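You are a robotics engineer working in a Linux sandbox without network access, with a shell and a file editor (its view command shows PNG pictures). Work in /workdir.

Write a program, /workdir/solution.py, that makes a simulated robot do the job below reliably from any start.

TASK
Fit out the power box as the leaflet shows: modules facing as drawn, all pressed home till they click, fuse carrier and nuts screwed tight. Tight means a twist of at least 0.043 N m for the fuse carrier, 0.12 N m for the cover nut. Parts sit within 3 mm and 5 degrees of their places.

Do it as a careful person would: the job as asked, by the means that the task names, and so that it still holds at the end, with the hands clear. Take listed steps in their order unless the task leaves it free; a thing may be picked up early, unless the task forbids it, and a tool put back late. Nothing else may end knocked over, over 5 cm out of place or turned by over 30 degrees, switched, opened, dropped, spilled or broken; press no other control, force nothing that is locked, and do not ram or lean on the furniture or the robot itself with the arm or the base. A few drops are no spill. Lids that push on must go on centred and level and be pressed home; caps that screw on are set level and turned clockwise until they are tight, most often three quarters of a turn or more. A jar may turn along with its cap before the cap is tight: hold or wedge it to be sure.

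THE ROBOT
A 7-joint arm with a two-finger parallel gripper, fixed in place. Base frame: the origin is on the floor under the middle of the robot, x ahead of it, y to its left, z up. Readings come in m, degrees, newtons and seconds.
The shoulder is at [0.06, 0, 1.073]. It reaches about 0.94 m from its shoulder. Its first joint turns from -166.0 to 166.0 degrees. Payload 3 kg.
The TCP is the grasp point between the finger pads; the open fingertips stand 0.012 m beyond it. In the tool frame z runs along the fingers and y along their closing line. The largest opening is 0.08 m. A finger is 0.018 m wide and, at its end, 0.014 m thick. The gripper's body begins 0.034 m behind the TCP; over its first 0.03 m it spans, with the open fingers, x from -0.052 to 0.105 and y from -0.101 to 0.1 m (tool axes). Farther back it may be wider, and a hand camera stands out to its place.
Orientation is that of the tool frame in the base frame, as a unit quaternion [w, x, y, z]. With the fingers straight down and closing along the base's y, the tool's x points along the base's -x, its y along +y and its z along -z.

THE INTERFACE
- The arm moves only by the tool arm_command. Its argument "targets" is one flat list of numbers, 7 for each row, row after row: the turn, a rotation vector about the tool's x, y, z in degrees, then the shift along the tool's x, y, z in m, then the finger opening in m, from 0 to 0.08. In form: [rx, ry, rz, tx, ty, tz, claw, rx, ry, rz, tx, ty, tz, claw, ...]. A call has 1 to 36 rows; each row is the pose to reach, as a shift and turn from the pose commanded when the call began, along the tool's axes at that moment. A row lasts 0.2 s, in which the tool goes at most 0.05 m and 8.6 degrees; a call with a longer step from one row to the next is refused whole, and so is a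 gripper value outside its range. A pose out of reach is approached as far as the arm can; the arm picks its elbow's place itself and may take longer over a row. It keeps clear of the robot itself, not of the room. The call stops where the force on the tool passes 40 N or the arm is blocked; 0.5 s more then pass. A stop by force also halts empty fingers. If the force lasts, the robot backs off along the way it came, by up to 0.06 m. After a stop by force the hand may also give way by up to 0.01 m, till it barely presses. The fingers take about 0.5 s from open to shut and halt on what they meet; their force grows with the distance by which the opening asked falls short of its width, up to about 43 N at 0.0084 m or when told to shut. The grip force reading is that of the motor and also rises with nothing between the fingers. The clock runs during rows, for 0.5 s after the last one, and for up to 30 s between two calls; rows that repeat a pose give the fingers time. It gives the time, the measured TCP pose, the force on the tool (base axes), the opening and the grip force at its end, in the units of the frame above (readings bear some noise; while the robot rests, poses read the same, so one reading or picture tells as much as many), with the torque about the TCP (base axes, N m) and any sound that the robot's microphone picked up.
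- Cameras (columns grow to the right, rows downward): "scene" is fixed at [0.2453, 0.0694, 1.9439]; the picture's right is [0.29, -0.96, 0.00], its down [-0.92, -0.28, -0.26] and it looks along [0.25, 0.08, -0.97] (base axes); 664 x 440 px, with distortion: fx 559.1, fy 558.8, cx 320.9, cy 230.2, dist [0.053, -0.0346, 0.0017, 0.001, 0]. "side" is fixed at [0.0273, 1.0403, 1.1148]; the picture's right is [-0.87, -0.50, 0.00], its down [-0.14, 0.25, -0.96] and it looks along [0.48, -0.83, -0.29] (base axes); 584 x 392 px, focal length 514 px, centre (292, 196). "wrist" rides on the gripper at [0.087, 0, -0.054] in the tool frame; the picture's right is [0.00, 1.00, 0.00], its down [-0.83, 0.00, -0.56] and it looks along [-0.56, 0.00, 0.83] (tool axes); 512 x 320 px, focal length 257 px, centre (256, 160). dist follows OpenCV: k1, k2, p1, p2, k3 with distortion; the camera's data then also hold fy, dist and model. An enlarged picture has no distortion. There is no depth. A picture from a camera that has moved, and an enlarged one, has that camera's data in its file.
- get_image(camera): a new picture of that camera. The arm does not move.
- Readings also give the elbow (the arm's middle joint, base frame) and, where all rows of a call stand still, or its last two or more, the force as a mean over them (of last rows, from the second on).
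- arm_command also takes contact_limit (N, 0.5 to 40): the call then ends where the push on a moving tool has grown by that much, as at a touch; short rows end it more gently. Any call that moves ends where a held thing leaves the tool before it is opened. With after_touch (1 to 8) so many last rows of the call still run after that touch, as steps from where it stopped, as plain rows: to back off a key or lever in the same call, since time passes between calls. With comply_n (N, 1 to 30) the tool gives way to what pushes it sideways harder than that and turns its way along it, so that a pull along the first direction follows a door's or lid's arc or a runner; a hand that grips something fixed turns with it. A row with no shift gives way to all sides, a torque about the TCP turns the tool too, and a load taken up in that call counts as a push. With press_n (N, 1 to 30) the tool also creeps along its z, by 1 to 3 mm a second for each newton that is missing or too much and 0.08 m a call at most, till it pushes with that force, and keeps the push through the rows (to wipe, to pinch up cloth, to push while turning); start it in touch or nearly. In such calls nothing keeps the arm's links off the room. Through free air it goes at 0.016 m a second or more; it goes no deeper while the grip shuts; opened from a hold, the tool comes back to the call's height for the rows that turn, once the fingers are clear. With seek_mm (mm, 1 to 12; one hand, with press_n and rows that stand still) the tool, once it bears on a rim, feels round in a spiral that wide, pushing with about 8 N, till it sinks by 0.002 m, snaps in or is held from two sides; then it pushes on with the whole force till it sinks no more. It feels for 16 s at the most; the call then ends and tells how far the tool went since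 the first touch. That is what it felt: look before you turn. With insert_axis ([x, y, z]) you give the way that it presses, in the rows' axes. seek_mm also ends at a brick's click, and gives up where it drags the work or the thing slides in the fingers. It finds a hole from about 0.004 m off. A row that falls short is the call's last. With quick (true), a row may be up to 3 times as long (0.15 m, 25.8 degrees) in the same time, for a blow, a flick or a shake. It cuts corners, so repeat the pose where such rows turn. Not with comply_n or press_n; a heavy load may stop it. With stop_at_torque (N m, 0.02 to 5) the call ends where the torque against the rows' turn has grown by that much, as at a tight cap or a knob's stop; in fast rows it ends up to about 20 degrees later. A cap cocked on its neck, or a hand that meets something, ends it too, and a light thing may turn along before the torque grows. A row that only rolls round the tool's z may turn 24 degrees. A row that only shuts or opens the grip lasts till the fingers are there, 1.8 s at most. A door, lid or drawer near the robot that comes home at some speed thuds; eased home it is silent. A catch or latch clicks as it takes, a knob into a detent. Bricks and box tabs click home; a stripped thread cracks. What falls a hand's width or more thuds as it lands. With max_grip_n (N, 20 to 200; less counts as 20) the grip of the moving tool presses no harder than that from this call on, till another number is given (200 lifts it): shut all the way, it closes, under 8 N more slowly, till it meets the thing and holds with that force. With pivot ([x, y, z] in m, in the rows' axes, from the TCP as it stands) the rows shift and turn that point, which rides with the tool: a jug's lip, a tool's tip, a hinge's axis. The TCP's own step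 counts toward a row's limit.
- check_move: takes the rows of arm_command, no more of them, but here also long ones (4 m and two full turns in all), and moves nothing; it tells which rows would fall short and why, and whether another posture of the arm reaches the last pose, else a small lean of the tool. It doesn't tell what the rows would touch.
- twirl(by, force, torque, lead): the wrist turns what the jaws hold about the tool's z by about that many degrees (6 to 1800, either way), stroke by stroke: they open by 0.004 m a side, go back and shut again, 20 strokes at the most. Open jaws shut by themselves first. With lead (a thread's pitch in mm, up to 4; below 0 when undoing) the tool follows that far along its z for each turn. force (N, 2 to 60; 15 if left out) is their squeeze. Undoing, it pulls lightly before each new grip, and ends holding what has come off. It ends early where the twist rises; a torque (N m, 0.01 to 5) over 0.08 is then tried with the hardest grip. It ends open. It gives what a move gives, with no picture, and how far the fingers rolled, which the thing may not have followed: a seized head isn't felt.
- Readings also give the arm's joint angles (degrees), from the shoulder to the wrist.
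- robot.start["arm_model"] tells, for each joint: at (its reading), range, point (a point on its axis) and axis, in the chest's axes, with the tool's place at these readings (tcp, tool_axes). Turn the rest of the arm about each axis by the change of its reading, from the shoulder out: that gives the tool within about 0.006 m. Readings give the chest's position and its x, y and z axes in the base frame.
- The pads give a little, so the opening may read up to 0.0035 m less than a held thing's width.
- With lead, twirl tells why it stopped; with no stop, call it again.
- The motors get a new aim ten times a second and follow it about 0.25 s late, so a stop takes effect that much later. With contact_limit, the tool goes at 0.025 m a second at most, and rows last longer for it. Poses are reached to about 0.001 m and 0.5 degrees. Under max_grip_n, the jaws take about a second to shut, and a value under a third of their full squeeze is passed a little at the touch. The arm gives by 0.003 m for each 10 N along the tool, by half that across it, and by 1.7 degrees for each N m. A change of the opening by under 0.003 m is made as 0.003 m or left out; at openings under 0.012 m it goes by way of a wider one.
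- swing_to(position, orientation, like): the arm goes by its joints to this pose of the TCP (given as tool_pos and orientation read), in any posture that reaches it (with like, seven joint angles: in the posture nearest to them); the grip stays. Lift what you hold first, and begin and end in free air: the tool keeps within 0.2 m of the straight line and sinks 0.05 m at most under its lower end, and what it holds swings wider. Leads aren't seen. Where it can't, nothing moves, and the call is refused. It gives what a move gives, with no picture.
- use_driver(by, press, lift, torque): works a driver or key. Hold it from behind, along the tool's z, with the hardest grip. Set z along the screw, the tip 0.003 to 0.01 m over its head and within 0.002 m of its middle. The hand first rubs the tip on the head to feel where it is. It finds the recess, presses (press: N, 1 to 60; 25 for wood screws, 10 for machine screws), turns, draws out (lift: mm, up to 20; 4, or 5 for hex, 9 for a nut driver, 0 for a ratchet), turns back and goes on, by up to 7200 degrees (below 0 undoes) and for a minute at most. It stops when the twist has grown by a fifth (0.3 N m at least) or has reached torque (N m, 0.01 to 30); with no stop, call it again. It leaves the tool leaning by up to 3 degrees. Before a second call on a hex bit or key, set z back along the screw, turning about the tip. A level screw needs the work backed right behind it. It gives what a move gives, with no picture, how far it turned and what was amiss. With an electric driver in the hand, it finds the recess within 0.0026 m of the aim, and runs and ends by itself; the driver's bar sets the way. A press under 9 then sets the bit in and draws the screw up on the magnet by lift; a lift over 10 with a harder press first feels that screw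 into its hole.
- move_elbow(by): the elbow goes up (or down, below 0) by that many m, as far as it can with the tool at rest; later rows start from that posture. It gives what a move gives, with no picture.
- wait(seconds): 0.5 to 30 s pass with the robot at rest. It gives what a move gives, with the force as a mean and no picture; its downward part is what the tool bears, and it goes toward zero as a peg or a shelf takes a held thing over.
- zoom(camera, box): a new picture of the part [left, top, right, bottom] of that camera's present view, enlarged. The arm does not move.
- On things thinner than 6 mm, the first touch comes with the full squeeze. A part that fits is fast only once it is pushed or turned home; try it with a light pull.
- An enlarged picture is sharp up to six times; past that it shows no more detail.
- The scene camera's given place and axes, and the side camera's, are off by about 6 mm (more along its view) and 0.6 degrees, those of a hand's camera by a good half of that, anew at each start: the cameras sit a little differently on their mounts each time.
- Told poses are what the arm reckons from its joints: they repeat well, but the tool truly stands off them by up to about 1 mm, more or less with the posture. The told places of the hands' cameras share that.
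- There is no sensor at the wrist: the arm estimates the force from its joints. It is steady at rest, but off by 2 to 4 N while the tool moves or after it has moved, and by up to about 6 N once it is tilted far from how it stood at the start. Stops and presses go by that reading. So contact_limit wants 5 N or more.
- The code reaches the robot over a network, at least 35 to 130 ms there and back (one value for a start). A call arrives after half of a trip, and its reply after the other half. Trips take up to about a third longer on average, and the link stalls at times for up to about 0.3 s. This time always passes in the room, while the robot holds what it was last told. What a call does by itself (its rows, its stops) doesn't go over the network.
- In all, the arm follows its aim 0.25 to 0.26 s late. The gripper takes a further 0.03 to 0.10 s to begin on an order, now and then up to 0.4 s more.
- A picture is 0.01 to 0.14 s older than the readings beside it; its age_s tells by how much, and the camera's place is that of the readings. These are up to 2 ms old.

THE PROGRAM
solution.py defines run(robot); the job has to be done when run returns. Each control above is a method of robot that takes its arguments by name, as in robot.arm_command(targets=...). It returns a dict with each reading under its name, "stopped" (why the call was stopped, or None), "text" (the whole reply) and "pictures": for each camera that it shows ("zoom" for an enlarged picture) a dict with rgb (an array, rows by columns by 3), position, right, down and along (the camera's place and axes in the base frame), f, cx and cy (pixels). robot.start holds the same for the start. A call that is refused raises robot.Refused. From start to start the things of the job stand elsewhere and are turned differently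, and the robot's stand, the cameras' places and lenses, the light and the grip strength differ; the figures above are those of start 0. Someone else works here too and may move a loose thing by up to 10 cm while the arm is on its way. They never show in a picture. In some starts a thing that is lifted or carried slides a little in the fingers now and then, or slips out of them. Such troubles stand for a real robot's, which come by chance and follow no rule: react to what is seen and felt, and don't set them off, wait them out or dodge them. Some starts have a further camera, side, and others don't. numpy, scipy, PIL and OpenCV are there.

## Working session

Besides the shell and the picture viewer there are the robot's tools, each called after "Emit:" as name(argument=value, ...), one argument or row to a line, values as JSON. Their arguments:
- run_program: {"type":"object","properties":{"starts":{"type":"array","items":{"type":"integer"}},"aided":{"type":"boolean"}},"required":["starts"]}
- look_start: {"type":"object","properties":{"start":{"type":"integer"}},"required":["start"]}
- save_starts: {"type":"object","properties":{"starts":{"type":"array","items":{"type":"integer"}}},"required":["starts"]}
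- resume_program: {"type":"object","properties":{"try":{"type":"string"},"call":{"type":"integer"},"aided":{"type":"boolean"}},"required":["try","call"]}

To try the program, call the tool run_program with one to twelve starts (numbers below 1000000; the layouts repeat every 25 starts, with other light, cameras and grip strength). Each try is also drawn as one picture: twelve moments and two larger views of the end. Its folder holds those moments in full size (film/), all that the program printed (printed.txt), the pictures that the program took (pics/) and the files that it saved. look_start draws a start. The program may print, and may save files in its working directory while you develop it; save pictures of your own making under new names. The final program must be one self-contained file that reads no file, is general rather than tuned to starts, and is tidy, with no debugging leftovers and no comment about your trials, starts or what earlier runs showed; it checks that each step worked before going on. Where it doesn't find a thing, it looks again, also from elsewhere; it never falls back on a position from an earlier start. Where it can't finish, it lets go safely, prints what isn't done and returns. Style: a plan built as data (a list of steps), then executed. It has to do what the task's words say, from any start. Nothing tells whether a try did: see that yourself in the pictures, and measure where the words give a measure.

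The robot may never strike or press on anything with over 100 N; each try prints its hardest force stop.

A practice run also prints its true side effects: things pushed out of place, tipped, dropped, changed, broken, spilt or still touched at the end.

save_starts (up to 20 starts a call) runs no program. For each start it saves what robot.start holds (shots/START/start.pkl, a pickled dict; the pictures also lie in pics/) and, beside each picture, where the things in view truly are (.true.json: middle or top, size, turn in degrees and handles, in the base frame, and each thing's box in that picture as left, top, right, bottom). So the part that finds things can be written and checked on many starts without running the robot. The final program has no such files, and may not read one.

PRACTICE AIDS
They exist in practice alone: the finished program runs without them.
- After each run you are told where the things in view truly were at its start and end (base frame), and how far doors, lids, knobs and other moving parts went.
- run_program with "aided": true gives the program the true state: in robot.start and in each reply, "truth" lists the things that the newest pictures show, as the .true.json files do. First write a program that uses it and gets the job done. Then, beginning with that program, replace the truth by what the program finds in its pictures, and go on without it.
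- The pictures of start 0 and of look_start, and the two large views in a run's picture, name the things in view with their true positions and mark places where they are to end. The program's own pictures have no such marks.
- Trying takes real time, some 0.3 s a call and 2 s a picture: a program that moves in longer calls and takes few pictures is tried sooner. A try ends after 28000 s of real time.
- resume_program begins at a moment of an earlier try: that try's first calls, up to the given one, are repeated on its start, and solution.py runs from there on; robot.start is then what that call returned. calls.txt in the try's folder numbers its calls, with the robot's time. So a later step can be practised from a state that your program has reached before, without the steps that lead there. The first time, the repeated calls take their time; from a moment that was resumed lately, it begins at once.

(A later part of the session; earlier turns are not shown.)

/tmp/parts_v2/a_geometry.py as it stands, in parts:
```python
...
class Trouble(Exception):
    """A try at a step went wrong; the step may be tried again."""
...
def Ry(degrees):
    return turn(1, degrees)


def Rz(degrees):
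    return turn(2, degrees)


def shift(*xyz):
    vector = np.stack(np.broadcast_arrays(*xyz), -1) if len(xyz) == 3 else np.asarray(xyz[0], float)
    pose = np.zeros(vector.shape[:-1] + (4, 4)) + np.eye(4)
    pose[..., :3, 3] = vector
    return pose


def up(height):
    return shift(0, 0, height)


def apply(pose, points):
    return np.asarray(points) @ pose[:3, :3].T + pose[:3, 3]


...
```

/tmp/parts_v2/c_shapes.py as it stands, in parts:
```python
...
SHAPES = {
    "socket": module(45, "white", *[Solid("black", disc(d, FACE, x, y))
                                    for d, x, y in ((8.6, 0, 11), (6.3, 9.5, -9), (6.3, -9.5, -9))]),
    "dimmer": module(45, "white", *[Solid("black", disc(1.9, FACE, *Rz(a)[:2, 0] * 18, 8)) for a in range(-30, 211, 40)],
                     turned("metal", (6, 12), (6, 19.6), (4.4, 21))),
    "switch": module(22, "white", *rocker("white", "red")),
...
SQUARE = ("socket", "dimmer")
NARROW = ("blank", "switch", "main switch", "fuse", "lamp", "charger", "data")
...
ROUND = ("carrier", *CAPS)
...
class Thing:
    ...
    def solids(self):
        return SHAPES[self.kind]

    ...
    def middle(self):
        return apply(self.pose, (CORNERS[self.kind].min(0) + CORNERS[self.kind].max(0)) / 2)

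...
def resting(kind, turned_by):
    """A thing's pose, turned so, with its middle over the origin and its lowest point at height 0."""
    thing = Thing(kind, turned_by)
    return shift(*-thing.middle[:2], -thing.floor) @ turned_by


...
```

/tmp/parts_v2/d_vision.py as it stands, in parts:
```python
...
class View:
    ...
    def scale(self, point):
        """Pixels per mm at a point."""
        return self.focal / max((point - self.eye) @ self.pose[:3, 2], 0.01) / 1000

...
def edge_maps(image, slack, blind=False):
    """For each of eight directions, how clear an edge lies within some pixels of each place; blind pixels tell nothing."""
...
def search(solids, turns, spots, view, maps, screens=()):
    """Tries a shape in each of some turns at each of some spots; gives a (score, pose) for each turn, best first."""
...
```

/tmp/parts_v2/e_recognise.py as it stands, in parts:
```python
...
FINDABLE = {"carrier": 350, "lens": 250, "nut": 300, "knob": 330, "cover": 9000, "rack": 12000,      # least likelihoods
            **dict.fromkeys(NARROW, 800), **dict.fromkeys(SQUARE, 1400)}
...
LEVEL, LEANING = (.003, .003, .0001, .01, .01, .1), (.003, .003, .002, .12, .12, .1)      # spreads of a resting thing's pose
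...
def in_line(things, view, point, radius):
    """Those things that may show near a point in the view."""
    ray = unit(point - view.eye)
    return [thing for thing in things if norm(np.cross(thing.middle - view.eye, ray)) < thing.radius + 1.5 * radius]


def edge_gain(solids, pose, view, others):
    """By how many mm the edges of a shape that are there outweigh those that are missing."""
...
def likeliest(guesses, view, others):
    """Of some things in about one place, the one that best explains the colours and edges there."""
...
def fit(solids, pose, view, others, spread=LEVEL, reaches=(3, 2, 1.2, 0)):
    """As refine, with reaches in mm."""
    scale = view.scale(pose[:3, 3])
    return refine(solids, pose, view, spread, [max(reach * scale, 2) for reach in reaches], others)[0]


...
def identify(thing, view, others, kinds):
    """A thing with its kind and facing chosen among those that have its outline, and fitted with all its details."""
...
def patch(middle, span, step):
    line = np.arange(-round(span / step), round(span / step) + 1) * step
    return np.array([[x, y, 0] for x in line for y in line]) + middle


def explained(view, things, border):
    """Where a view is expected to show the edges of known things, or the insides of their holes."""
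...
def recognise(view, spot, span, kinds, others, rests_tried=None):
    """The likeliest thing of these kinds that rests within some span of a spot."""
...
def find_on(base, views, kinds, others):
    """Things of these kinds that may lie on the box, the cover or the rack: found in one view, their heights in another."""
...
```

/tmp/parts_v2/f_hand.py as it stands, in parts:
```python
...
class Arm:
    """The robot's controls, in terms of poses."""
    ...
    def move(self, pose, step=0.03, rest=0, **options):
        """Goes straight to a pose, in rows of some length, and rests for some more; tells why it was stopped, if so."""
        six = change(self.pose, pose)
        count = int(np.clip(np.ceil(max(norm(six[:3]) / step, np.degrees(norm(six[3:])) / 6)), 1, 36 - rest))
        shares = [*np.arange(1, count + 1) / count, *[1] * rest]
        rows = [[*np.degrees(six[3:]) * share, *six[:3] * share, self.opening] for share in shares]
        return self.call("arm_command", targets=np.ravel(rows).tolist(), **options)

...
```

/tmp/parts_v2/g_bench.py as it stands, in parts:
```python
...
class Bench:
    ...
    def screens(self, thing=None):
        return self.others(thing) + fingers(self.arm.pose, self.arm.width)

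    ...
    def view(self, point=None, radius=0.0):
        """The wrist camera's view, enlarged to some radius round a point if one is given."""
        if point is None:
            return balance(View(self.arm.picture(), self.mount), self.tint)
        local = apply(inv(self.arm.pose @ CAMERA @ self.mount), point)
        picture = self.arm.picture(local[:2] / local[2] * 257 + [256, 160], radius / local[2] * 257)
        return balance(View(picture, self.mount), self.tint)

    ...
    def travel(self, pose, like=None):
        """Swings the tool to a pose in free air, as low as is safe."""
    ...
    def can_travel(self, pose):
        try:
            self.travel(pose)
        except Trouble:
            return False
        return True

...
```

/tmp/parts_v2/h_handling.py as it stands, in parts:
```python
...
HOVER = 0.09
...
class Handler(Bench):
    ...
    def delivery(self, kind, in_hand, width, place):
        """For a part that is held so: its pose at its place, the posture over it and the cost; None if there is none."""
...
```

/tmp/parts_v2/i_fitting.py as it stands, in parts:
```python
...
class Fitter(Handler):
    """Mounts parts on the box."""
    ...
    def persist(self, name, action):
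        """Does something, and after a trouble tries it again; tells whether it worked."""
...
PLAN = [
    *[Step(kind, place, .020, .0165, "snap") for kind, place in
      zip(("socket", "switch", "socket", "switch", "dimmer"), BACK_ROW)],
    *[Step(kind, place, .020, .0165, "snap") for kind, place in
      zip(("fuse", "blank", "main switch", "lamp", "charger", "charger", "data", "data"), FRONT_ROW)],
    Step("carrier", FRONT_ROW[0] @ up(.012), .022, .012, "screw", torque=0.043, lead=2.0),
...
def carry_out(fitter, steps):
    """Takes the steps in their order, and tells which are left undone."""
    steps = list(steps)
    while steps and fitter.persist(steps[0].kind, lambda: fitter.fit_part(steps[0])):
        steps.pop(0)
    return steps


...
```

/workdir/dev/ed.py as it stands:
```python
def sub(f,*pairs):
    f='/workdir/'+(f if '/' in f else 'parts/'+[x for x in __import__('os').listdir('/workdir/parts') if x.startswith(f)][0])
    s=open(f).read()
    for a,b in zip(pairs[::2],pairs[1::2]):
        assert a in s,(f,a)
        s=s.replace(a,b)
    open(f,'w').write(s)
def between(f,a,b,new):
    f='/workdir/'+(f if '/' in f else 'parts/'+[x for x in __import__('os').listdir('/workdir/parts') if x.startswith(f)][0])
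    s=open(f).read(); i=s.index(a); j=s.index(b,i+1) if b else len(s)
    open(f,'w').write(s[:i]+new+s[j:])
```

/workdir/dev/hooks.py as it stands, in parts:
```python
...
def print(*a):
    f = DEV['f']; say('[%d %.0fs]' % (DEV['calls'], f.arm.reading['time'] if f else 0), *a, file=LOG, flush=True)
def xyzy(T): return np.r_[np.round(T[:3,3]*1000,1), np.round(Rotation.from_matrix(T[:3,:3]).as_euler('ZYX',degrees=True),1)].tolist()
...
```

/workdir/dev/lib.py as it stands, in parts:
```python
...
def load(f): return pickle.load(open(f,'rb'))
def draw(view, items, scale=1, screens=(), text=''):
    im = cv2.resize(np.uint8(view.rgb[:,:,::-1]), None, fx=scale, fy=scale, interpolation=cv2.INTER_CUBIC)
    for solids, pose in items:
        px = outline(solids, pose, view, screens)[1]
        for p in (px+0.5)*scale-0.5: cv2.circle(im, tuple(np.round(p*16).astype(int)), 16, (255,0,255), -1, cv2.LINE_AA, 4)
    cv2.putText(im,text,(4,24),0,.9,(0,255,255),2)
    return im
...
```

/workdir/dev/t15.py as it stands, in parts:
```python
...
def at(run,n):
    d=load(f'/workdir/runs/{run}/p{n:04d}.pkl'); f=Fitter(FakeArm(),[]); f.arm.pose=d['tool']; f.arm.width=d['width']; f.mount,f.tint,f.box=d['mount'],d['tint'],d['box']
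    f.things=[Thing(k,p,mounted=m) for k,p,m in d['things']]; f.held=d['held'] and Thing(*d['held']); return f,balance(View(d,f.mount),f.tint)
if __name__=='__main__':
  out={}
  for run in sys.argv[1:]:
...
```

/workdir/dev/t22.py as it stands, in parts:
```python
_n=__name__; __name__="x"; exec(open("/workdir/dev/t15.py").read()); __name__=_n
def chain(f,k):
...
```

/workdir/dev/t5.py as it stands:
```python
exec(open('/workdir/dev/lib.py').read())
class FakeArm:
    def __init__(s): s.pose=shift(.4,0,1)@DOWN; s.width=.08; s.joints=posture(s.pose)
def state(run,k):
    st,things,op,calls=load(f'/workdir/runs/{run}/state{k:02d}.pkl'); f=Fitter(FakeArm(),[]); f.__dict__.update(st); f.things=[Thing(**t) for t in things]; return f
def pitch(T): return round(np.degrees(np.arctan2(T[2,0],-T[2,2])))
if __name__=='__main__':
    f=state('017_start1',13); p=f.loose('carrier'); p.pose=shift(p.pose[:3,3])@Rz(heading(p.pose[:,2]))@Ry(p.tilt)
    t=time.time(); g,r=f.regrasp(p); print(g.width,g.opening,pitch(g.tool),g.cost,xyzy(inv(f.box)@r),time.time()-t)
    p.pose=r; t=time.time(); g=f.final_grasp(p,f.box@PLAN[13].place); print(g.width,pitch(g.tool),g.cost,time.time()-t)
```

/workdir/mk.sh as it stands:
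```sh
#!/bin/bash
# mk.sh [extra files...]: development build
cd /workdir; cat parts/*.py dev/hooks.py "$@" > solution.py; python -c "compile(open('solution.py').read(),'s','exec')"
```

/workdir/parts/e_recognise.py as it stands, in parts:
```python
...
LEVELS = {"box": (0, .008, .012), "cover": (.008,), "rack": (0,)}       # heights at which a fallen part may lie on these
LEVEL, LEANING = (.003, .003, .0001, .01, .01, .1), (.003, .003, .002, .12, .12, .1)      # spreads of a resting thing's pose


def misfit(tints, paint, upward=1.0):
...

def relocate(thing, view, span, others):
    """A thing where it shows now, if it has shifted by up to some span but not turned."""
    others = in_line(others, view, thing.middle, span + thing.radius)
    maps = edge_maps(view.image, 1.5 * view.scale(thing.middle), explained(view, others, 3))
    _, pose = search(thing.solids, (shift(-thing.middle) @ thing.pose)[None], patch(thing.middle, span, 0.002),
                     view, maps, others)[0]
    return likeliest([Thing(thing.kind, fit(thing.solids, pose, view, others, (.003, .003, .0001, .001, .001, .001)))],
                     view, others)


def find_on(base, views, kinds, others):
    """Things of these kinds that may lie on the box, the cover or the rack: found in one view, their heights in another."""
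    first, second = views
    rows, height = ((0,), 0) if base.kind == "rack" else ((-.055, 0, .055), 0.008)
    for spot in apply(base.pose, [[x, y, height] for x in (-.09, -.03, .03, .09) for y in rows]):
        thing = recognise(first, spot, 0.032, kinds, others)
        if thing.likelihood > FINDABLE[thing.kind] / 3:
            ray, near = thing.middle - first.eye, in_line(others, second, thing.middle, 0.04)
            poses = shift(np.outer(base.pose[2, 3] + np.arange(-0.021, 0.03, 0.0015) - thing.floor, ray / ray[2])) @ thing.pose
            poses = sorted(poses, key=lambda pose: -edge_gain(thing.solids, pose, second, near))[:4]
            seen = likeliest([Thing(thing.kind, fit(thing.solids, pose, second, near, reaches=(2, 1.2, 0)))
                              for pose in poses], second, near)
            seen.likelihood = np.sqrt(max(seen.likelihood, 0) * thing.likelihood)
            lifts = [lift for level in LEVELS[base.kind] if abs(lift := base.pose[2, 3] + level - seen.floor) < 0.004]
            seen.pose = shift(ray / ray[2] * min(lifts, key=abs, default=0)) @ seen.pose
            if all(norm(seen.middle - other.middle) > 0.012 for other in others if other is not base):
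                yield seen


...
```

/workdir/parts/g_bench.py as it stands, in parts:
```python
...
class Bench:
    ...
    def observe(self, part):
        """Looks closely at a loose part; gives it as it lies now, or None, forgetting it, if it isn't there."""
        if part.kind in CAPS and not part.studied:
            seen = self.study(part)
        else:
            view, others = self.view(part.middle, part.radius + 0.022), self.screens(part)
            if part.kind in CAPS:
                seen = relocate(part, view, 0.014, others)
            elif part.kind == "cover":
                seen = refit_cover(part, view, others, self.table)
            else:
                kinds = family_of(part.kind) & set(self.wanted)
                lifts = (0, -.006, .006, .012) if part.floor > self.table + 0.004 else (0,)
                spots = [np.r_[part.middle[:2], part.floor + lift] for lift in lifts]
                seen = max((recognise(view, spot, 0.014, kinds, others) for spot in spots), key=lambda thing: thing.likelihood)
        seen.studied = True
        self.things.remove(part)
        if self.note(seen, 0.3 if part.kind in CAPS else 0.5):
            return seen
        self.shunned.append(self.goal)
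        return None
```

```bash
cd /workdir && cat > dev/t30.py <<'E'
exec(open('/workdir/dev/t15.py').read().split("if __name__=='__main__':\n  out")[0])
def slants(period):
    return [Ry(tilt) @ Rz(spin) for tilt in range(15, 180, 15)
            for spin in np.linspace(0, period, int(np.ceil(period / 15 * np.sin(np.radians(tilt)))), endpoint=False)]
TUMBLED=(.004,.004,.004,.2,.2,.2)
def aslant(base, views, kinds, others, top=30):
    first, second = views
    found=[]
    for family,period in ((NARROW,180),(SQUARE,90)):
        wanted, core = [k for k in family if k in kinds], SHAPES[family[0]][:2]
        if not wanted: continue
        turns=np.concatenate([Rz(np.arange(0,360,15)) @ resting(family[0], s) for s in slants(period)])
        for x in (-.07,0,.07):
            spot=apply(base.pose,[x,0,-0.005])
            spots=apply(base.pose,[[x+a,b,-0.005] for a in np.arange(-.045,.046,.003) for b in np.arange(-.075,.076,.003)])
            near=in_line(others,first,spot,.1)
            t=time.time()
            maps=edge_maps(first.image,2.5*first.scale(spot),explained(first,near,3))
            hits=search(core,turns,spots,first,maps,near[:1])[:top]
            t1=time.time()
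            poses=[fit(core,p,first,near,TUMBLED,(5,3,2,1.2,0)) for _,p in hits]
            g=[edge_gain(core,p,first,near) for p in poses]
            for i in np.argsort(g)[::-1][:4]:
                th=likeliest([Thing(k,poses[i]) for k in wanted],first,near)
                print(x,i,round(hits[i][0]),round(g[i]),th.kind,round(th.likelihood),xyzy(inv(base.pose)@th.pose),round(th.tilt))
                found.append(th)
            print('t',t1-t,time.time()-t1)
    return found
if __name__=='__main__':
    ims=[]
    for a,b in ((228,230),(230,228),(272,274),(274,272),(325,327),(327,325)):
        f,v1=at('048_start116',a); _,v2=at('048_start116',b)
        r=aslant(f.things[0],(v1,v2),{'dimmer'},f.things)
        th=max(r,key=lambda t:t.likelihood)
        ims.append(cv2.resize(draw(v1,[(th.solids,th.pose)],1,f.things,'%d %d'%(a,th.likelihood)),(512,320)))
    cv2.imwrite('v/a.png',np.vstack([np.hstack(ims[:3]),np.hstack(ims[3:])]))
E
OMP_NUM_THREADS=1 python dev/t30.py
```

```text
-0.07 20 11 112 dimmer 3419 [-59.0, -35.7, 24.7, -10.3, 32.1, 68.1] 72
-0.07 6 15 110 dimmer 3318 [-59.0, -35.7, 24.4, -10.0, 31.6, 68.3] 72
-0.07 21 11 110 dimmer 3332 [-59.1, -36.8, 25.5, -9.9, 32.7, 64.5] 69
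-0.07 8 14 109 dimmer 3406 [-59.3, -36.8, 24.9, -10.0, 32.1, 64.6] 69
t 5.774384021759033 0.6471009254455566
0 3 25 100 dimmer -3020 [1.9, 37.0, 14.9, 177.9, 7.5, 165.2] 163
0 0 28 85 dimmer -3175 [-0.1, 38.1, 12.3, -91.1, 7.8, -171.5] 168
0 22 18 84 dimmer -3247 [3.1, 38.8, 19.9, -92.4, 17.3, 164.6] 157
0 26 17 75 dimmer -3288 [0.3, 38.2, 12.2, -91.4, 8.2, -169.8] 167
t 5.436816453933716 0.6524665355682373
0.07 2 16 108 dimmer 657 [39.8, -33.7, 12.6, 0.3, 9.8, -173.8] 168
0.07 13 12 69 dimmer 265 [63.1, 32.3, 12.3, 177.8, 11.4, -176.0] 168
0.07 25 10 68 dimmer 731 [44.7, -33.4, 12.4, -177.7, 19.5, 173.4] 159
0.07 15 12 68 dimmer 805 [42.8, -41.8, 14.2, -0.3, 1.8, 162.6] 163
t 5.445390939712524 0.7650747299194336
-0.07 29 23 124 dimmer -2899 [-67.4, 35.5, 14.9, -88.1, 20.9, 177.7] 159
-0.07 4 30 88 dimmer -3149 [-67.6, 35.5, 14.9, -88.9, 21.6, 178.8] 158
-0.07 20 24 76 dimmer -3249 [-69.0, 38.7, 24.3, 175.3, 8.7, 120.1] 120
-0.07 18 24 71 dimmer -3499 [-50.5, 32.2, 20.6, -84.8, 20.3, 148.1] 143
t 6.459914684295654 0.8631627559661865
0 19 24 119 dimmer -2875 [-4.7, 38.0, 25.0, 173.4, 15.0, 120.6] 119
0 0 49 117 dimmer -2874 [-3.7, 35.7, 21.3, 173.9, 17.5, 143.1] 140
0 12 26 112 dimmer -2965 [-3.1, 34.9, 24.7, 170.2, 20.9, 140.3] 136
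0 2 36 103 dimmer -3213 [-3.1, 33.1, 19.9, 171.2, 17.0, 166.9] 159
t 6.009901285171509 0.7221739292144775
0.07 23 6 45 dimmer -2507 [40.4, 35.7, 25.7, 44.0, 48.3, 38.6] 59
0.07 15 7 42 dimmer -1210 [46.7, 35.6, 22.7, 164.1, 40.0, -9.5] 41
0.07 3 10 39 dimmer -1504 [42.5, 36.3, 28.2, 166.2, 28.1, 124.9] 120
0.07 8 8 38 dimmer -3009 [30.3, 35.6, 15.1, -90.7, 21.9, 178.4] 158
t 6.042983055114746 0.7024753093719482
-0.07 16 21 108 dimmer 3754 [-59.5, -37.0, 23.9, -9.9, 33.3, 66.8] 71
-0.07 1 29 104 dimmer -2831 [-64.0, 33.4, 25.9, -96.5, 45.5, 146.3] 126
-0.07 12 22 104 dimmer 3603 [-59.2, -37.7, 24.9, -8.7, 34.4, 67.2] 71
-0.07 27 19 98 dimmer 3614 [-58.9, -37.9, 25.0, -11.4, 32.2, 65.6] 70
t 5.85218071937561 0.7611539363861084
0 1 30 118 dimmer -3399 [2.2, 32.3, 24.9, 176.6, 4.4, 128.8] 129
0 22 23 77 dimmer -3361 [-43.2, 30.1, 30.1, -102.4, 41.6, 116.7] 110
0 12 25 68 dimmer -3234 [-45.1, 24.7, 20.0, 166.9, 16.2, 153.4] 149
0 14 25 66 dimmer -3220 [-40.8, 34.3, 25.3, -92.6, 47.6, 161.9] 130
t 5.699335336685181 0.6146175861358643
0.07 3 19 65 dimmer -3935 [25.0, 34.1, 23.6, 174.2, 7.4, 126.5] 126
0.07 0 23 62 dimmer -3826 [26.2, 34.4, 23.4, -179.7, 1.3, 126.6] 127
0.07 11 17 53 dimmer -3310 [24.8, 25.0, 19.6, 171.7, 11.6, 154.7] 152
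0.07 19 15 47 dimmer -4130 [23.7, 34.8, 25.8, -93.9, 50.6, 162.0] 127
t 5.6023643016815186 0.5926318168640137
-0.07 20 13 94 dimmer 2902 [-55.1, -34.9, 22.2, -6.0, 18.9, 72.0] 73
-0.07 19 13 87 dimmer 2634 [-60.6, -34.1, 25.1, -14.4, 39.0, 67.9] 73
-0.07 14 14 86 dimmer 2543 [-54.9, -35.9, 24.7, -6.9, 24.5, 68.0] 70
-0.07 15 14 78 dimmer 2155 [-57.8, -36.2, 17.9, -91.1, 72.6, -1.0] 73
t 4.986761569976807 0.562507152557373
0 11 18 63 dimmer 884 [-40.3, -30.3, 12.6, -2.1, 13.1, 175.2] 166
0 0 28 47 dimmer -3477 [2.4, 38.9, 16.1, 5.2, 26.8, 172.8] 152
0 3 21 47 dimmer 664 [-46.6, -29.8, 14.9, 0.4, 7.0, 174.3] 171
0 6 20 39 dimmer -3338 [4.9, 39.0, 23.8, -91.5, 2.7, 145.7] 146
t 6.248914003372192 0.7197661399841309
0.07 0 26 70 dimmer -11 [68.9, 42.6, 11.9, 1.0, 20.9, -166.3] 155
0.07 3 19 70 dimmer -280 [35.7, -30.8, 13.4, -2.0, 15.7, 179.8] 164
0.07 13 13 65 dimmer 168 [34.1, -38.4, 21.9, -3.4, 29.3, 152.8] 141
0.07 18 13 62 dimmer 28 [23.9, -37.9, 23.8, -15.5, 52.2, 146.7] 121
t 6.916485071182251 0.9114258289337158Traceback (most recent call last):
  File "/workdir/dev/t30.py", line 32, in <module>
    f,v1=at('048_start116',a); _,v2=at('048_start116',b)
         ~~^^^^^^^^^^^^^^^^^^
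  File "<string>", line 4, in at
  File "<string>", line 6, in load
FileNotFoundError: [Errno 2] No such file or directory: '/workdir/runs/048_start116/p0325.pkl'
```

```bash
cd /workdir && cat runs/04[238]_*/log.txt | grep " saw " | python -c "
import sys,re,collections,numpy as np
d=collections.defaultdict(list)
for l in sys.stdin:
    m=re.search(r'saw (.*?) (-?\d+) \[',l)
    if m and 'REJ' not in l: d[m.group(1)].append(int(m.group(2)))
for k,v in d.items(): print(k,len(v),np.percentile(v,[1,5,25,50,75,95]).round())
"; grep -h "saw .*REJ" runs/04[238]_*/log.txt | wc -l; for d in runs/0[2-4]*; do [ -f $d/log.txt ] && grep -E " saw (socket|dimmer|switch|main switch|fuse|blank|lamp|charger|data) " $d/log.txt | grep -v REJ | python -c "
import sys,re
out=[]
for l in sys.stdin:
    m=re.search(r'^\[(\d+) .*saw (.*?) (-?\d+) \[(.*?)\]',l); p=eval(m.group(4))
    if abs(p[0])<135 and abs(p[1])<95 and p[2]>-12: out.append('%s:%s:%s'%(m.group(1),m.group(2),m.group(3)))
if out: print('$d'[5:],' '.join(out[:12]))
"; done
```

```text
cover 146 [15193. 16466. 24887. 29882. 33535. 36731.]
rack 112 [36168. 36362. 37011. 37684. 37999. 41155.]
nut 373 [ 906.  941. 1017. 1082. 1153. 1240.]
lens 179 [525. 584. 627. 739. 784. 867.]
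knob 183 [ 554.  680.  836.  931. 1000. 1057.]
blank 276 [1278. 1434. 1788. 2352. 2662. 3228.]
socket 189 [2641. 3033. 4897. 5240. 5525. 5909.]
switch 391 [1829. 2098. 2508. 2853. 3090. 3541.]
carrier 162 [ 583.  657.  789.  869.  962. 1069.]
charger 444 [2815. 3772. 4654. 5590. 6577. 7481.]
data 480 [3397. 4256. 5240. 6494. 7529. 8428.]
main switch 242 [3549. 4666. 5609. 6204. 7221. 8134.]
lamp 232 [1430. 2653. 3972. 4760. 5920. 6685.]
fuse 197 [ 943. 1242. 1783. 2128. 2540. 2897.]
dimmer 115 [ 884. 1740. 4571. 5165. 5492. 5744.]
810
029_start13 78:socket:4669 80:socket:4677 279:dimmer:2485 279:dimmer:2488 291:dimmer:2039
029_start18 82:socket:6392 82:socket:6432 84:socket:5597 122:socket:6365 122:socket:6375 124:socket:5819 412:main switch:2040 412:main switch:3111 414:main switch:3290 416:main switch:2647
029_start20 374:blank:704 374:blank:1803 376:blank:1726 641:data:836 641:data:2545 645:data:7646 650:data:8419
029_start21 235:dimmer:2402 246:dimmer:4513 495:charger:3018 497:charger:5988
029_start22 80:socket:1665 90:socket:4645 533:data:5591 535:data:4224
029_start24 257:blank:582 267:fuse:448 269:blank:749 271:blank:588 546:charger:2346 546:charger:2357 548:charger:5571
034_start66 610:charger:6032 612:charger:6646
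040_start1 364:switch:855 786:switch:801 1423:main switch:6871 1425:main switch:7683
040_start11 1813:charger:1478 1815:charger:3469 1816:charger:3521 1856:charger:929 1867:charger:1696 1870:charger:2190 1871:charger:2216
040_start14 364:dimmer:2645 369:dimmer:3247
040_start17 800:blank:1463 802:blank:2351 1056:charger:1855 1056:charger:3140 1058:charger:3120 1184:data:4851 1184:data:4855 1186:data:5241 1187:data:5247 1188:data:5356
040_start22 79:socket:1305 79:socket:1773 89:socket:3937 90:socket:3907
040_start5 174:switch:3075 174:switch:3076 176:switch:3107 1280:data:5822 1285:data:5859
040_start8 299:switch:944 309:switch:1392
048_start116 327:dimmer:876 340:dimmer:935 342:dimmer:1761 345:dimmer:1690 347:dimmer:972 571:dimmer:721
048_start123 252:dimmer:2017 252:dimmer:2626 255:dimmer:4563
```

```bash
cd /workdir && ls dev; grep -l "drop" dev/*.py; for f in $(grep -l -i "drop" dev/*.py | head -3); do echo "--- $f"; cat $f; done
```

```text
_resume.py
_x.py
base.py
boxes.pkl
cal0.pkl
collect.py
cr.py
cs.py
ed.py
g1.py
h1.py
hooks.py
kin_test.py
lib.py
m1.py
m2.py
m3.py
m4.py
m5.py
m6.py
mont.py
ov.py
px.py
r1.py
r2.py
r3.py
r4.py
res.py
s1.py
sim.py
sl.sh
sm.sh
t1.py
t10.py
t11.py
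t12.py
t13.py
t14.py
t15.py
t16.py
t17.py
t18.py
t19.py
t2.py
t20.py
t21.py
t22.py
t23.py
t24.py
t25.py
t26.py
t27.py
t3.py
t30.py
t4.py
t5.py
t6.py
t7.py
t8.py
t9.py
tools.py
truthfits.pkl
vis.py
x1.py
x2.py
x3.py
x4.py
x5.py
x6.py
dev/x3.py
dev/x6.py
--- dev/cs.py
import sys,re,glob
for d in sorted(glob.glob('/workdir/runs/%s_*'%sys.argv[1])):
    out=[]; L=open(d+'/log.txt').read().split('\n'); h=None
    for l in L:
        m=re.match(r'\[(\d+) \d+s\] +(.*)',l)
        if not m: continue
        n,t=m.groups()
        if t.startswith('STEP'): out.append('\n  '+t[5:]+':')
        elif t.startswith('hollow'): h=t.split()[-1]
        elif t.startswith('saw') and h: out.append('h'+h); h=None
        elif t.startswith('picked'): out.append('P%s'%t.split('pitch ')[1].split()[0])
        elif t.startswith('set down'): out.append('s')
        elif t.startswith('HELD'): out.append('HELD@'+n)
        elif t.startswith('DROP'): out.append('|')
        elif t.startswith('SURVEY'): out.append('SURV@'+n)
        elif 'try' in t: out.append('<%s %s>'%(n,t.split(': ',1)[1][:40]))
    print(d[-10:],' '.join(out))
--- dev/t11.py
exec(open('/workdir/dev/lib.py').read())
from multiprocessing import Pool
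import re
def setup(f):
    d=load(f); v=balance(View(d,d['mount']),d['tint']); things=[Thing(k,p,mounted=m) for k,p,m in d['things']]; return d,v,things
def pairs(run):
    log=open(run+'/log.txt').read(); out=[]; last=None
    for m in re.finditer(r'\[(\d+) \d+s\] (SURVEY|DROP (\w+))',log):
        if m.group(3): last=m.group(3).replace('main','main switch'); n=0; continue
        if last is None or n>=1: continue
        n+=1; c=int(m.group(1)); fs=[f for f in sorted(glob.glob(run+'/p*.pkl')) if c-22<int(f[-8:-4])<=c]; hit=[]
        for f in fs:
            d=load(f)
            if abs(norm(np.array(d['position'])-d['box'][:3,3])-.32)<.008: hit.append(f)
        if len(hit)>=2 and last!='cover': out.append((hit[:2],last))
    return out
def one(job):
    (fa,fb),kind=job; d,v,things=setup(fa); _,v2,_=setup(fb)
    things=[t for t in things if t.mounted or not (abs(apply(inv(d['box']),t.middle))[:2]<[.125,.085]).all()]
    found=sorted(find_on(things[0],[v,v2],{kind},things),key=lambda t:-t.likelihood)
    other=[k for k in ('switch','blank','carrier','knob','socket') if k!=kind]; k2=other[int(fa[-6:-4])%len(other)]
    fp=sorted(find_on(things[0],[v,v2],{k2},things+found[:1]),key=lambda t:-t.likelihood)
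    print(fa[14:-4],kind,[(round(t.likelihood),np.round(apply(inv(d['box']),t.middle)*1000).astype(int).tolist()[:2],round((t.floor-d['box'][2,3])*1000)) for t in found[:3]],'| FP',k2,[round(t.likelihood) for t in fp[:2]],flush=True)
    return cv2.resize(draw(v,[(t.solids,t.pose) for t in found[:1]],text='%s %s %d'%(fa[23:-4],kind,found[0].likelihood if found else 0)),(320,200),interpolation=cv2.INTER_AREA)
if __name__=='__main__':
  jobs=sum([pairs(r) for r in sorted(glob.glob('/workdir/runs/027_*'))],[])
  with Pool(2) as P: ims=P.map(one,jobs,1)
  ims+=[0*ims[0]]*(-len(ims)%5)
  cv2.imwrite('/workdir/v/a.png',np.vstack([np.hstack(ims[i:i+5]) for i in range(0,len(ims),5)]))
--- dev/t12.py
exec(open('/workdir/dev/lib.py').read())
from multiprocessing import Pool
import re
TR={1:(.342,-.22,.795,-122),2:(.607,.109,.79,108),6:(.324,.377,.793,-51),8:(.337,.58,.815,126),7:None,11:None}
def one(s):
    run='/workdir/runs/027_start%d'%s; log=open(run+'/log.txt').read(); c=int(re.search(r'\[(\d+) \d+s\] DROP cover',log).group(1))
    for f in sorted(glob.glob(run+'/p*.pkl')):
        if int(f[-8:-4])<=c: continue
        d=load(f); e=apply(inv(d['box']),np.array(d['position']))
        if d['f']<260 and abs(e[0])<.08 and e[2]>.45: break
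    v=balance(View(d,d['mount']),d['tint']); things=[Thing(k,p,mounted=m) for k,p,m in d['things'] if k!='cover']+fingers(d['tool'],d['width']); t0=time.time()
    spots = np.vstack([patch([0, 0, height], 0.2, 0.007) for height in (-0.015, 0.02)])
    t=find_flat("cover", v, apply(d['box'], spots), things, lean=24)
    print(s,f[-9:],round(t.likelihood),t.middle,round(heading(t.pose[:,0])),'tilt',round(t.tilt),'truth',TR[s],'%.0fs'%(time.time()-t0),flush=True)
    c=v.project(t.middle).astype(int); im=draw(v,[(t.solids,t.pose)],2,text=''); im=np.pad(im,((200,200),(200,200),(0,0)))
    return im[2*c[1]+50:2*c[1]+350,2*c[0]:2*c[0]+400]
if __name__=='__main__':
  with Pool(2) as P: ims=P.map(one,list(TR),1)
  cv2.imwrite('/workdir/v/a.png',np.vstack([np.hstack(ims[i:i+3]) for i in range(0,len(ims),3)]))
```

```bash
cd /workdir && for f in dev/x3.py dev/x6.py; do echo "--- $f"; cat $f; done; grep -l DROP dev/x*.py; ls runs | sed 's/_.*//' | uniq -c | tr '\n' ' '
```

```text
--- dev/x3.py
def dev_run(robot):
    f = Fitter(Arm(robot), [s.kind for s in PLAN]); arm = f.arm
    seed = int(abs(arm.joints[0]) * 10 + abs(arm.joints[3]) * 1000 + robot.start['pictures']['wrist']['rgb'].sum() % 1000); rng = np.random.default_rng(seed)
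    todo = [PLAN[i] for i in (*rng.choice([0, 2, 4, 5, 6, 7, 8, 9, 10, 11, 12], 2, replace=False), 13, *rng.choice([14, 15, 17, 18], 2, replace=False), 16)]
    old = Fitter.insert; globals()['TRIES'] = 6
    def insert(self, step):
        if not any(s is step for s in todo): return old(self, step)
        todo[:] = [s for s in todo if s is not step]
        pose, above, _ = self.delivery(step.kind, self.held.pose, arm.width, self.box @ step.place)
        self.travel(up(HOVER) @ pose @ inv(self.held.pose), above)
        local = (inv(self.box) @ pose)[:3, 3]
        if step.kind == 'cover': d = np.r_[rng.uniform(-.1, .1), rng.uniform(-.06, 0.02), .05]; yaw = rng.uniform(-40, 40)
        else: d = np.r_[-local[:2] * rng.uniform(0, .6) + rng.normal(size=2) * .008, step.entry + .02 + .012 * (step.kind == 'nut')]; yaw = rng.uniform(-30, 30)
        if step.kind != 'cover' and rng.random() < .3: d = np.r_[rng.normal(size=2) * .001, step.entry + .007]; yaw = 0
        arm.glide(shift(self.box[:3, :3] @ d) @ pose @ Rz(yaw) @ inv(self.held.pose), rest=1)
        print('DROP', step.kind, xyzy(inv(self.box) @ arm.pose @ self.held.pose))
        arm.grip(.08); self.held = None
        raise Trouble('injected drop')
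    Fitter.insert = insert
    undone = carry_out(f, PLAN) if f.persist("looking round", f.look_round) else PLAN
    f.persist("clearing the hand", f.stand_clear)
    print("Not done: " + ", ".join(step.kind for step in undone) if undone else "The power box is fitted out.")
--- dev/x6.py
def dev_run(robot):
    f = Fitter(Arm(robot), [s.kind for s in PLAN]); arm = f.arm
    rng = np.random.default_rng(int(robot.start['pictures']['wrist']['rgb'].sum() % 100000))
    todo = [s for s in PLAN if rng.random() < (0.8 if s.kind == 'carrier' else 0.5)]
    old = Fitter.insert; globals()['TRIES'] = 4
    def insert(self, step):
        if not any(s is step for s in todo): return old(self, step)
        todo[:] = [s for s in todo if s is not step]
        pose, above, _ = self.delivery(step.kind, self.held.pose, arm.width, self.box @ step.place)
        goal = up(HOVER) @ pose @ inv(self.held.pose); share = rng.uniform(0.1, 1)
        mid = link_frames(arm.joints + share * (above - arm.joints))[-1]
        mid = mid @ Ry(rng.uniform(-20, 20) * (step.kind != 'cover'))
        if not self.can_travel(mid): return old(self, step)
        print('DROP', step.kind, xyzy(inv(self.box) @ arm.pose @ self.held.pose))
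        arm.opening = arm.width + .004; self.held = None
        arm.move(shift(unit((goal - arm.pose)[:3, 3] * [1, 1, 0]) * 0.03) @ arm.pose, 0.01)
        raise Trouble('injected drop')
    Fitter.insert = insert
    f.persist("looking round", f.look_round); lost = []
    for step in PLAN:
        if {'carrier': 'fuse', 'lens': 'lamp', 'knob': 'dimmer', 'nut': 'cover'}.get(step.kind) in lost or step.kind == 'cover' and lost: continue
        if carry_out(f, [step]):
            print('LOST', step.kind); lost.append(step.kind); f.wanted.remove(step.kind); f.shunned, f.surveys, f.entered = [], 0, None
            f.persist('withdraw', f.withdraw)
    f.persist("clearing the hand", f.stand_clear)
    print("Lost:", lost)
dev/x2.py
dev/x3.py
dev/x4.py
dev/x6.py
      1 017       1 018       1 019       8 029      12 030       1 031      12 032       1 033      12 034       1 035       1 036       1 037       1 038       1 039       8 040       1 041      12 042      12 043      12 044       1 045       1 046       1 047      12 048 
```

```bash
cd /workdir && python - <<'E'
exec(open('dev/ed.py').read())
sub('e_','''def relocate(thing, view, span, others):''','''def or_aslant(flat, guess, view, kinds, others):
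    """A part as it was found at rest; or, if that suits the view far better, a module caught aslant near a guess."""
    if guess.kind in ROUND:
        return flat
    core, others = guess.solids[:2], in_line(others, view, guess.middle, 0.055)
    turns = np.concatenate([Rz(np.arange(0, 360, 15)) @ Ry(tilt) @ Rz(spin) for tilt in range(15, 180, 15) for spin in
                            np.arange(0, 90 if guess.kind in SQUARE else 180, 15 / np.sin(np.radians(tilt)))])
    maps = edge_maps(view.image, 2.5 * view.scale(guess.middle), explained(view, others, 3))
    hits = search(core, turns @ up(0.004), patch(guess.middle, 0.021, 0.003), view, maps)[:50]
    poses = [fit(core, pose, view, others, ASLANT, (5, 3, 2, 1.2, 0)) for pose in [guess.pose, *[pose for _, pose in hits]]]
    poses = sorted(poses, key=lambda pose: -edge_gain(core, pose, view, others))[:10]
    aslant = identify(likeliest([Thing(guess.kind, pose) for pose in poses], view, others), view, others, kinds)
    return aslant if aslant.likelihood > 1.2 * max(flat.likelihood, 0) + 200 else flat


def relocate(thing, view, span, others):''',
'''LEVEL, LEANING = (.003, .003, .0001, .01, .01, .1), (.003, .003, .002, .12, .12, .1)      # spreads of a resting thing's pose
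''','''LEVEL, LEANING = (.003, .003, .0001, .01, .01, .1), (.003, .003, .002, .12, .12, .1)      # spreads of a resting thing's pose
ASLANT = (.004, .004, .004, .2, .2, .2)
''',
'''        if thing.likelihood > FINDABLE[thing.kind] / 3:
            ray, near''','''        if thing.likelihood > FINDABLE[thing.kind] / 3:
            thing = or_aslant(thing, thing, first, kinds, others)
            ray, near''')
sub('g_','''                lifts = (0, -.006, .006, .012) if part.floor > self.table + 0.004 else (0,)
                spots = [np.r_[part.middle[:2], part.floor + lift] for lift in lifts]
                seen = max((recognise(view, spot, 0.014, kinds, others) for spot in spots), key=lambda thing: thing.likelihood)
''','''                raised = part.floor > self.table + 0.004
                spots = [np.r_[part.middle[:2], part.floor + lift] for lift in ((0, -.006, .006, .012) if raised else (0,))]
                seen = max((recognise(view, spot, 0.014, kinds, others) for spot in spots), key=lambda thing: thing.likelihood)
                if raised:
                    seen = or_aslant(seen, part, view, kinds, others)
''')
E
cat > dev/t31.py <<'E'
exec(open('/workdir/dev/t15.py').read().split("if __name__=='__main__':\n  out")[0])
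def boxviews(run,lo=0,hi=9999):
    out=[]
    for fn in sorted(glob.glob(f'/workdir/runs/{run}/p*.pkl')):
        n=int(fn[-8:-4])
        if lo<=n<=hi:
            d=load(fn)
            if abs(norm(np.array(d['position'])-d['box'][:3,3])-.32)<.008 and n>30 and not d['held']: out.append(n) if d['box'] is not None else 0
    return out
if __name__=='__main__':
    run='048_start116'; ns=boxviews(run,200,600); print(ns)
    for a,b in zip(ns[::2],ns[1::2]):
        f,v1=at(run,a); _,v2=at(run,b); t=time.time()
        things=[t for t in f.things if t.mounted or t.kind!='dimmer']
        r=sorted(find_on(things[0],(v1,v2),{'dimmer'},things),key=lambda t:-t.likelihood)
        print(a,b,'%.0fs'%(time.time()-t),[(round(t.likelihood),xyzy(inv(f.box)@t.pose),round((t.floor-f.box[2,3])*1000)) for t in r[:3]],flush=True)
    for n in (340,342,345,347):
        f,v=at(run,n); part=[t for t in f.things if t.kind=='dimmer'][0]; o=f.screens(part); t=time.time()
        s=or_aslant(part,part,v,{'dimmer'},o); print(n,round(s.likelihood),xyzy(inv(f.box)@s.pose),s.middle,round((s.floor-f.box[2,3])*1000),'%.0fs'%(time.time()-t))
E
OMP_NUM_THREADS=1 python dev/t31.py
```

```text
[228, 230, 272, 274, 324, 327, 379, 381, 426, 428, 479, 481, 521, 523, 569, 571]
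228 230 12s [(0, [42.7, -51.1, 33.4, -89.1, -21.5, -0.4], 8)]
272 274 15s [(3473, [-61.0, -35.1, 21.0, 166.7, -32.7, -66.9], -9), (3355, [-60.6, -36.8, 21.1, 170.1, -32.1, -65.8], -9)]
324 327 12s [(3487, [-60.3, -35.7, 20.9, 168.9, -32.7, -68.1], -9)]
379 381 15s [(4125, [-57.8, -36.3, 21.4, 167.6, -38.8, -65.9], -9), (4032, [-58.5, -37.3, 26.0, 167.1, -38.6, -64.5], -5), (3957, [-58.5, -37.3, 26.0, 166.7, -37.9, -64.2], -5)]
426 428 9s []
479 481 13s [(3469, [-57.7, -37.4, 21.7, 168.9, -39.3, -62.7], -9), (3404, [-58.9, -37.3, 20.2, 167.3, -38.7, -62.3], -10)]
521 523 9s []
569 571 11s [(4007, [-58.4, -37.2, 26.0, 167.5, -38.6, -64.7], -5)]
340 3602 [-61.1, -35.9, 20.6, 169.8, -32.4, -67.7] [0.557 0.161 0.806] -9 3s
342 2616 [-56.8, -29.2, 8.6, 148.7, -24.1, -56.3] [0.563 0.157 0.794] -21 3s
345 2173 [-45.5, -46.4, 3.4, -5.6, 29.0, 69.8] [0.546 0.146 0.789] -26 3s
347 1806 [-56.7, -44.1, 10.2, 176.3, -26.0, -73.2] [0.548 0.157 0.795] -19 3s
```

```bash
cd /workdir && python - <<'E'
exec(open('dev/ed.py').read())
sub('e_','''    hits = search(core, turns @ up(0.004), patch(guess.middle, 0.021, 0.003), view, maps)[:50]
''','''    spots = np.vstack([patch(guess.middle + [0, 0, lift], 0.018, 0.003) for lift in (-0.01, 0, 0.01)])
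    hits = search(core, turns @ up(0.004), spots, view, maps)[:50]
''')
E
OMP_NUM_THREADS=1 python dev/t31.py
```

```text
[228, 230, 272, 274, 324, 327, 379, 381, 426, 428, 479, 481, 521, 523, 569, 571]
228 230 14s [(0, [45.0, -34.7, 3.6, 179.9, 20.6, 173.0], -18)]
272 274 16s [(3472, [-58.0, -36.3, 24.1, 170.2, -31.8, -65.5], -6), (3355, [-60.6, -36.8, 21.1, 170.1, -32.1, -65.8], -9)]
324 327 15s [(3674, [-60.9, -36.3, 19.5, 168.4, -32.1, -66.2], -10)]
379 381 19s [(4140, [-58.1, -36.6, 23.0, 167.1, -39.9, -64.9], -8), (4124, [-57.8, -36.3, 21.5, 167.1, -39.7, -65.1], -9), (3886, [-58.4, -36.7, 24.6, -157.3, 43.5, -64.0], -6)]
426 428 10s []
479 481 16s [(3737, [-57.8, -37.4, 21.7, 168.8, -39.7, -62.6], -9), (3726, [-57.8, -37.2, 21.7, 168.2, -39.6, -62.8], -9)]
521 523 10s []
569 571 13s [(4251, [-58.4, -37.1, 24.7, 166.5, -39.7, -63.0], -6)]
340 3734 [-60.8, -36.1, 21.1, 169.7, -32.3, -67.6] [0.556 0.161 0.806] -9 4s
342 4450 [-60.2, -35.8, 21.6, 169.1, -32.2, -67.3] [0.557 0.16  0.807] -8 4s
345 3364 [-59.2, -36.1, 22.0, -10.2, 32.5, 68.4] [0.556 0.159 0.807] -8 4s
347 2845 [-59.7, -36.3, 22.3, 169.8, -32.4, -68.6] [0.556 0.16  0.808] -7 3s
```

```bash
cd /workdir && cat > dev/x7.py <<'E'
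def dev_run(robot):
    f = Fitter(Arm(robot), [s.kind for s in PLAN]); arm = f.arm
    rng = np.random.default_rng(int(robot.start['pictures']['wrist']['rgb'].sum() % 100000))
    todo = list(PLAN[:11]); old = Fitter.insert; globals()['TRIES'] = 4
    def insert(self, step):
        if not any(s is step for s in todo): return old(self, step)
        todo[:] = [s for s in todo if s is not step]
        k = [i for i, s in enumerate(PLAN) if s is step][0]
        pose, above, _ = self.delivery(step.kind, self.held.pose, arm.width, self.box @ step.place)
        self.travel(up(HOVER) @ pose @ inv(self.held.pose), above)
        target = PLAN[rng.integers(k, 13)].place[:3, 3] + np.r_[rng.normal(size=2) * .008, rng.uniform(.055, .08)]
        for _ in range(6):
            mid = shift(apply(self.box, target) - pose[:3, 3]) @ pose @ Rz(rng.uniform(-50, 50)) @ inv(self.held.pose) @ Ry(rng.uniform(-25, 25))
            if self.can_travel(mid): break
        print('DROP', step.kind, xyzy(inv(self.box) @ arm.pose @ self.held.pose))
        arm.opening = arm.width + .004; self.held = None
        arm.move(shift(*rng.normal(size=2) * .008, 0) @ arm.pose, 0.005)
        raise Trouble('injected drop')
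    Fitter.insert = insert
    f.persist("looking round", f.look_round); lost = []
    for step in PLAN[:11]:
        if carry_out(f, [step]):
            print('LOST', step.kind); lost.append(step.kind); f.wanted.remove(step.kind); f.shunned, f.surveys, f.entered = [], 0, None
            f.persist('withdraw', f.withdraw); break
    f.persist("clearing the hand", f.stand_clear)
    print("Lost:", lost)
E
./mk.sh dev/x7.py
```

```text
(no output)
```

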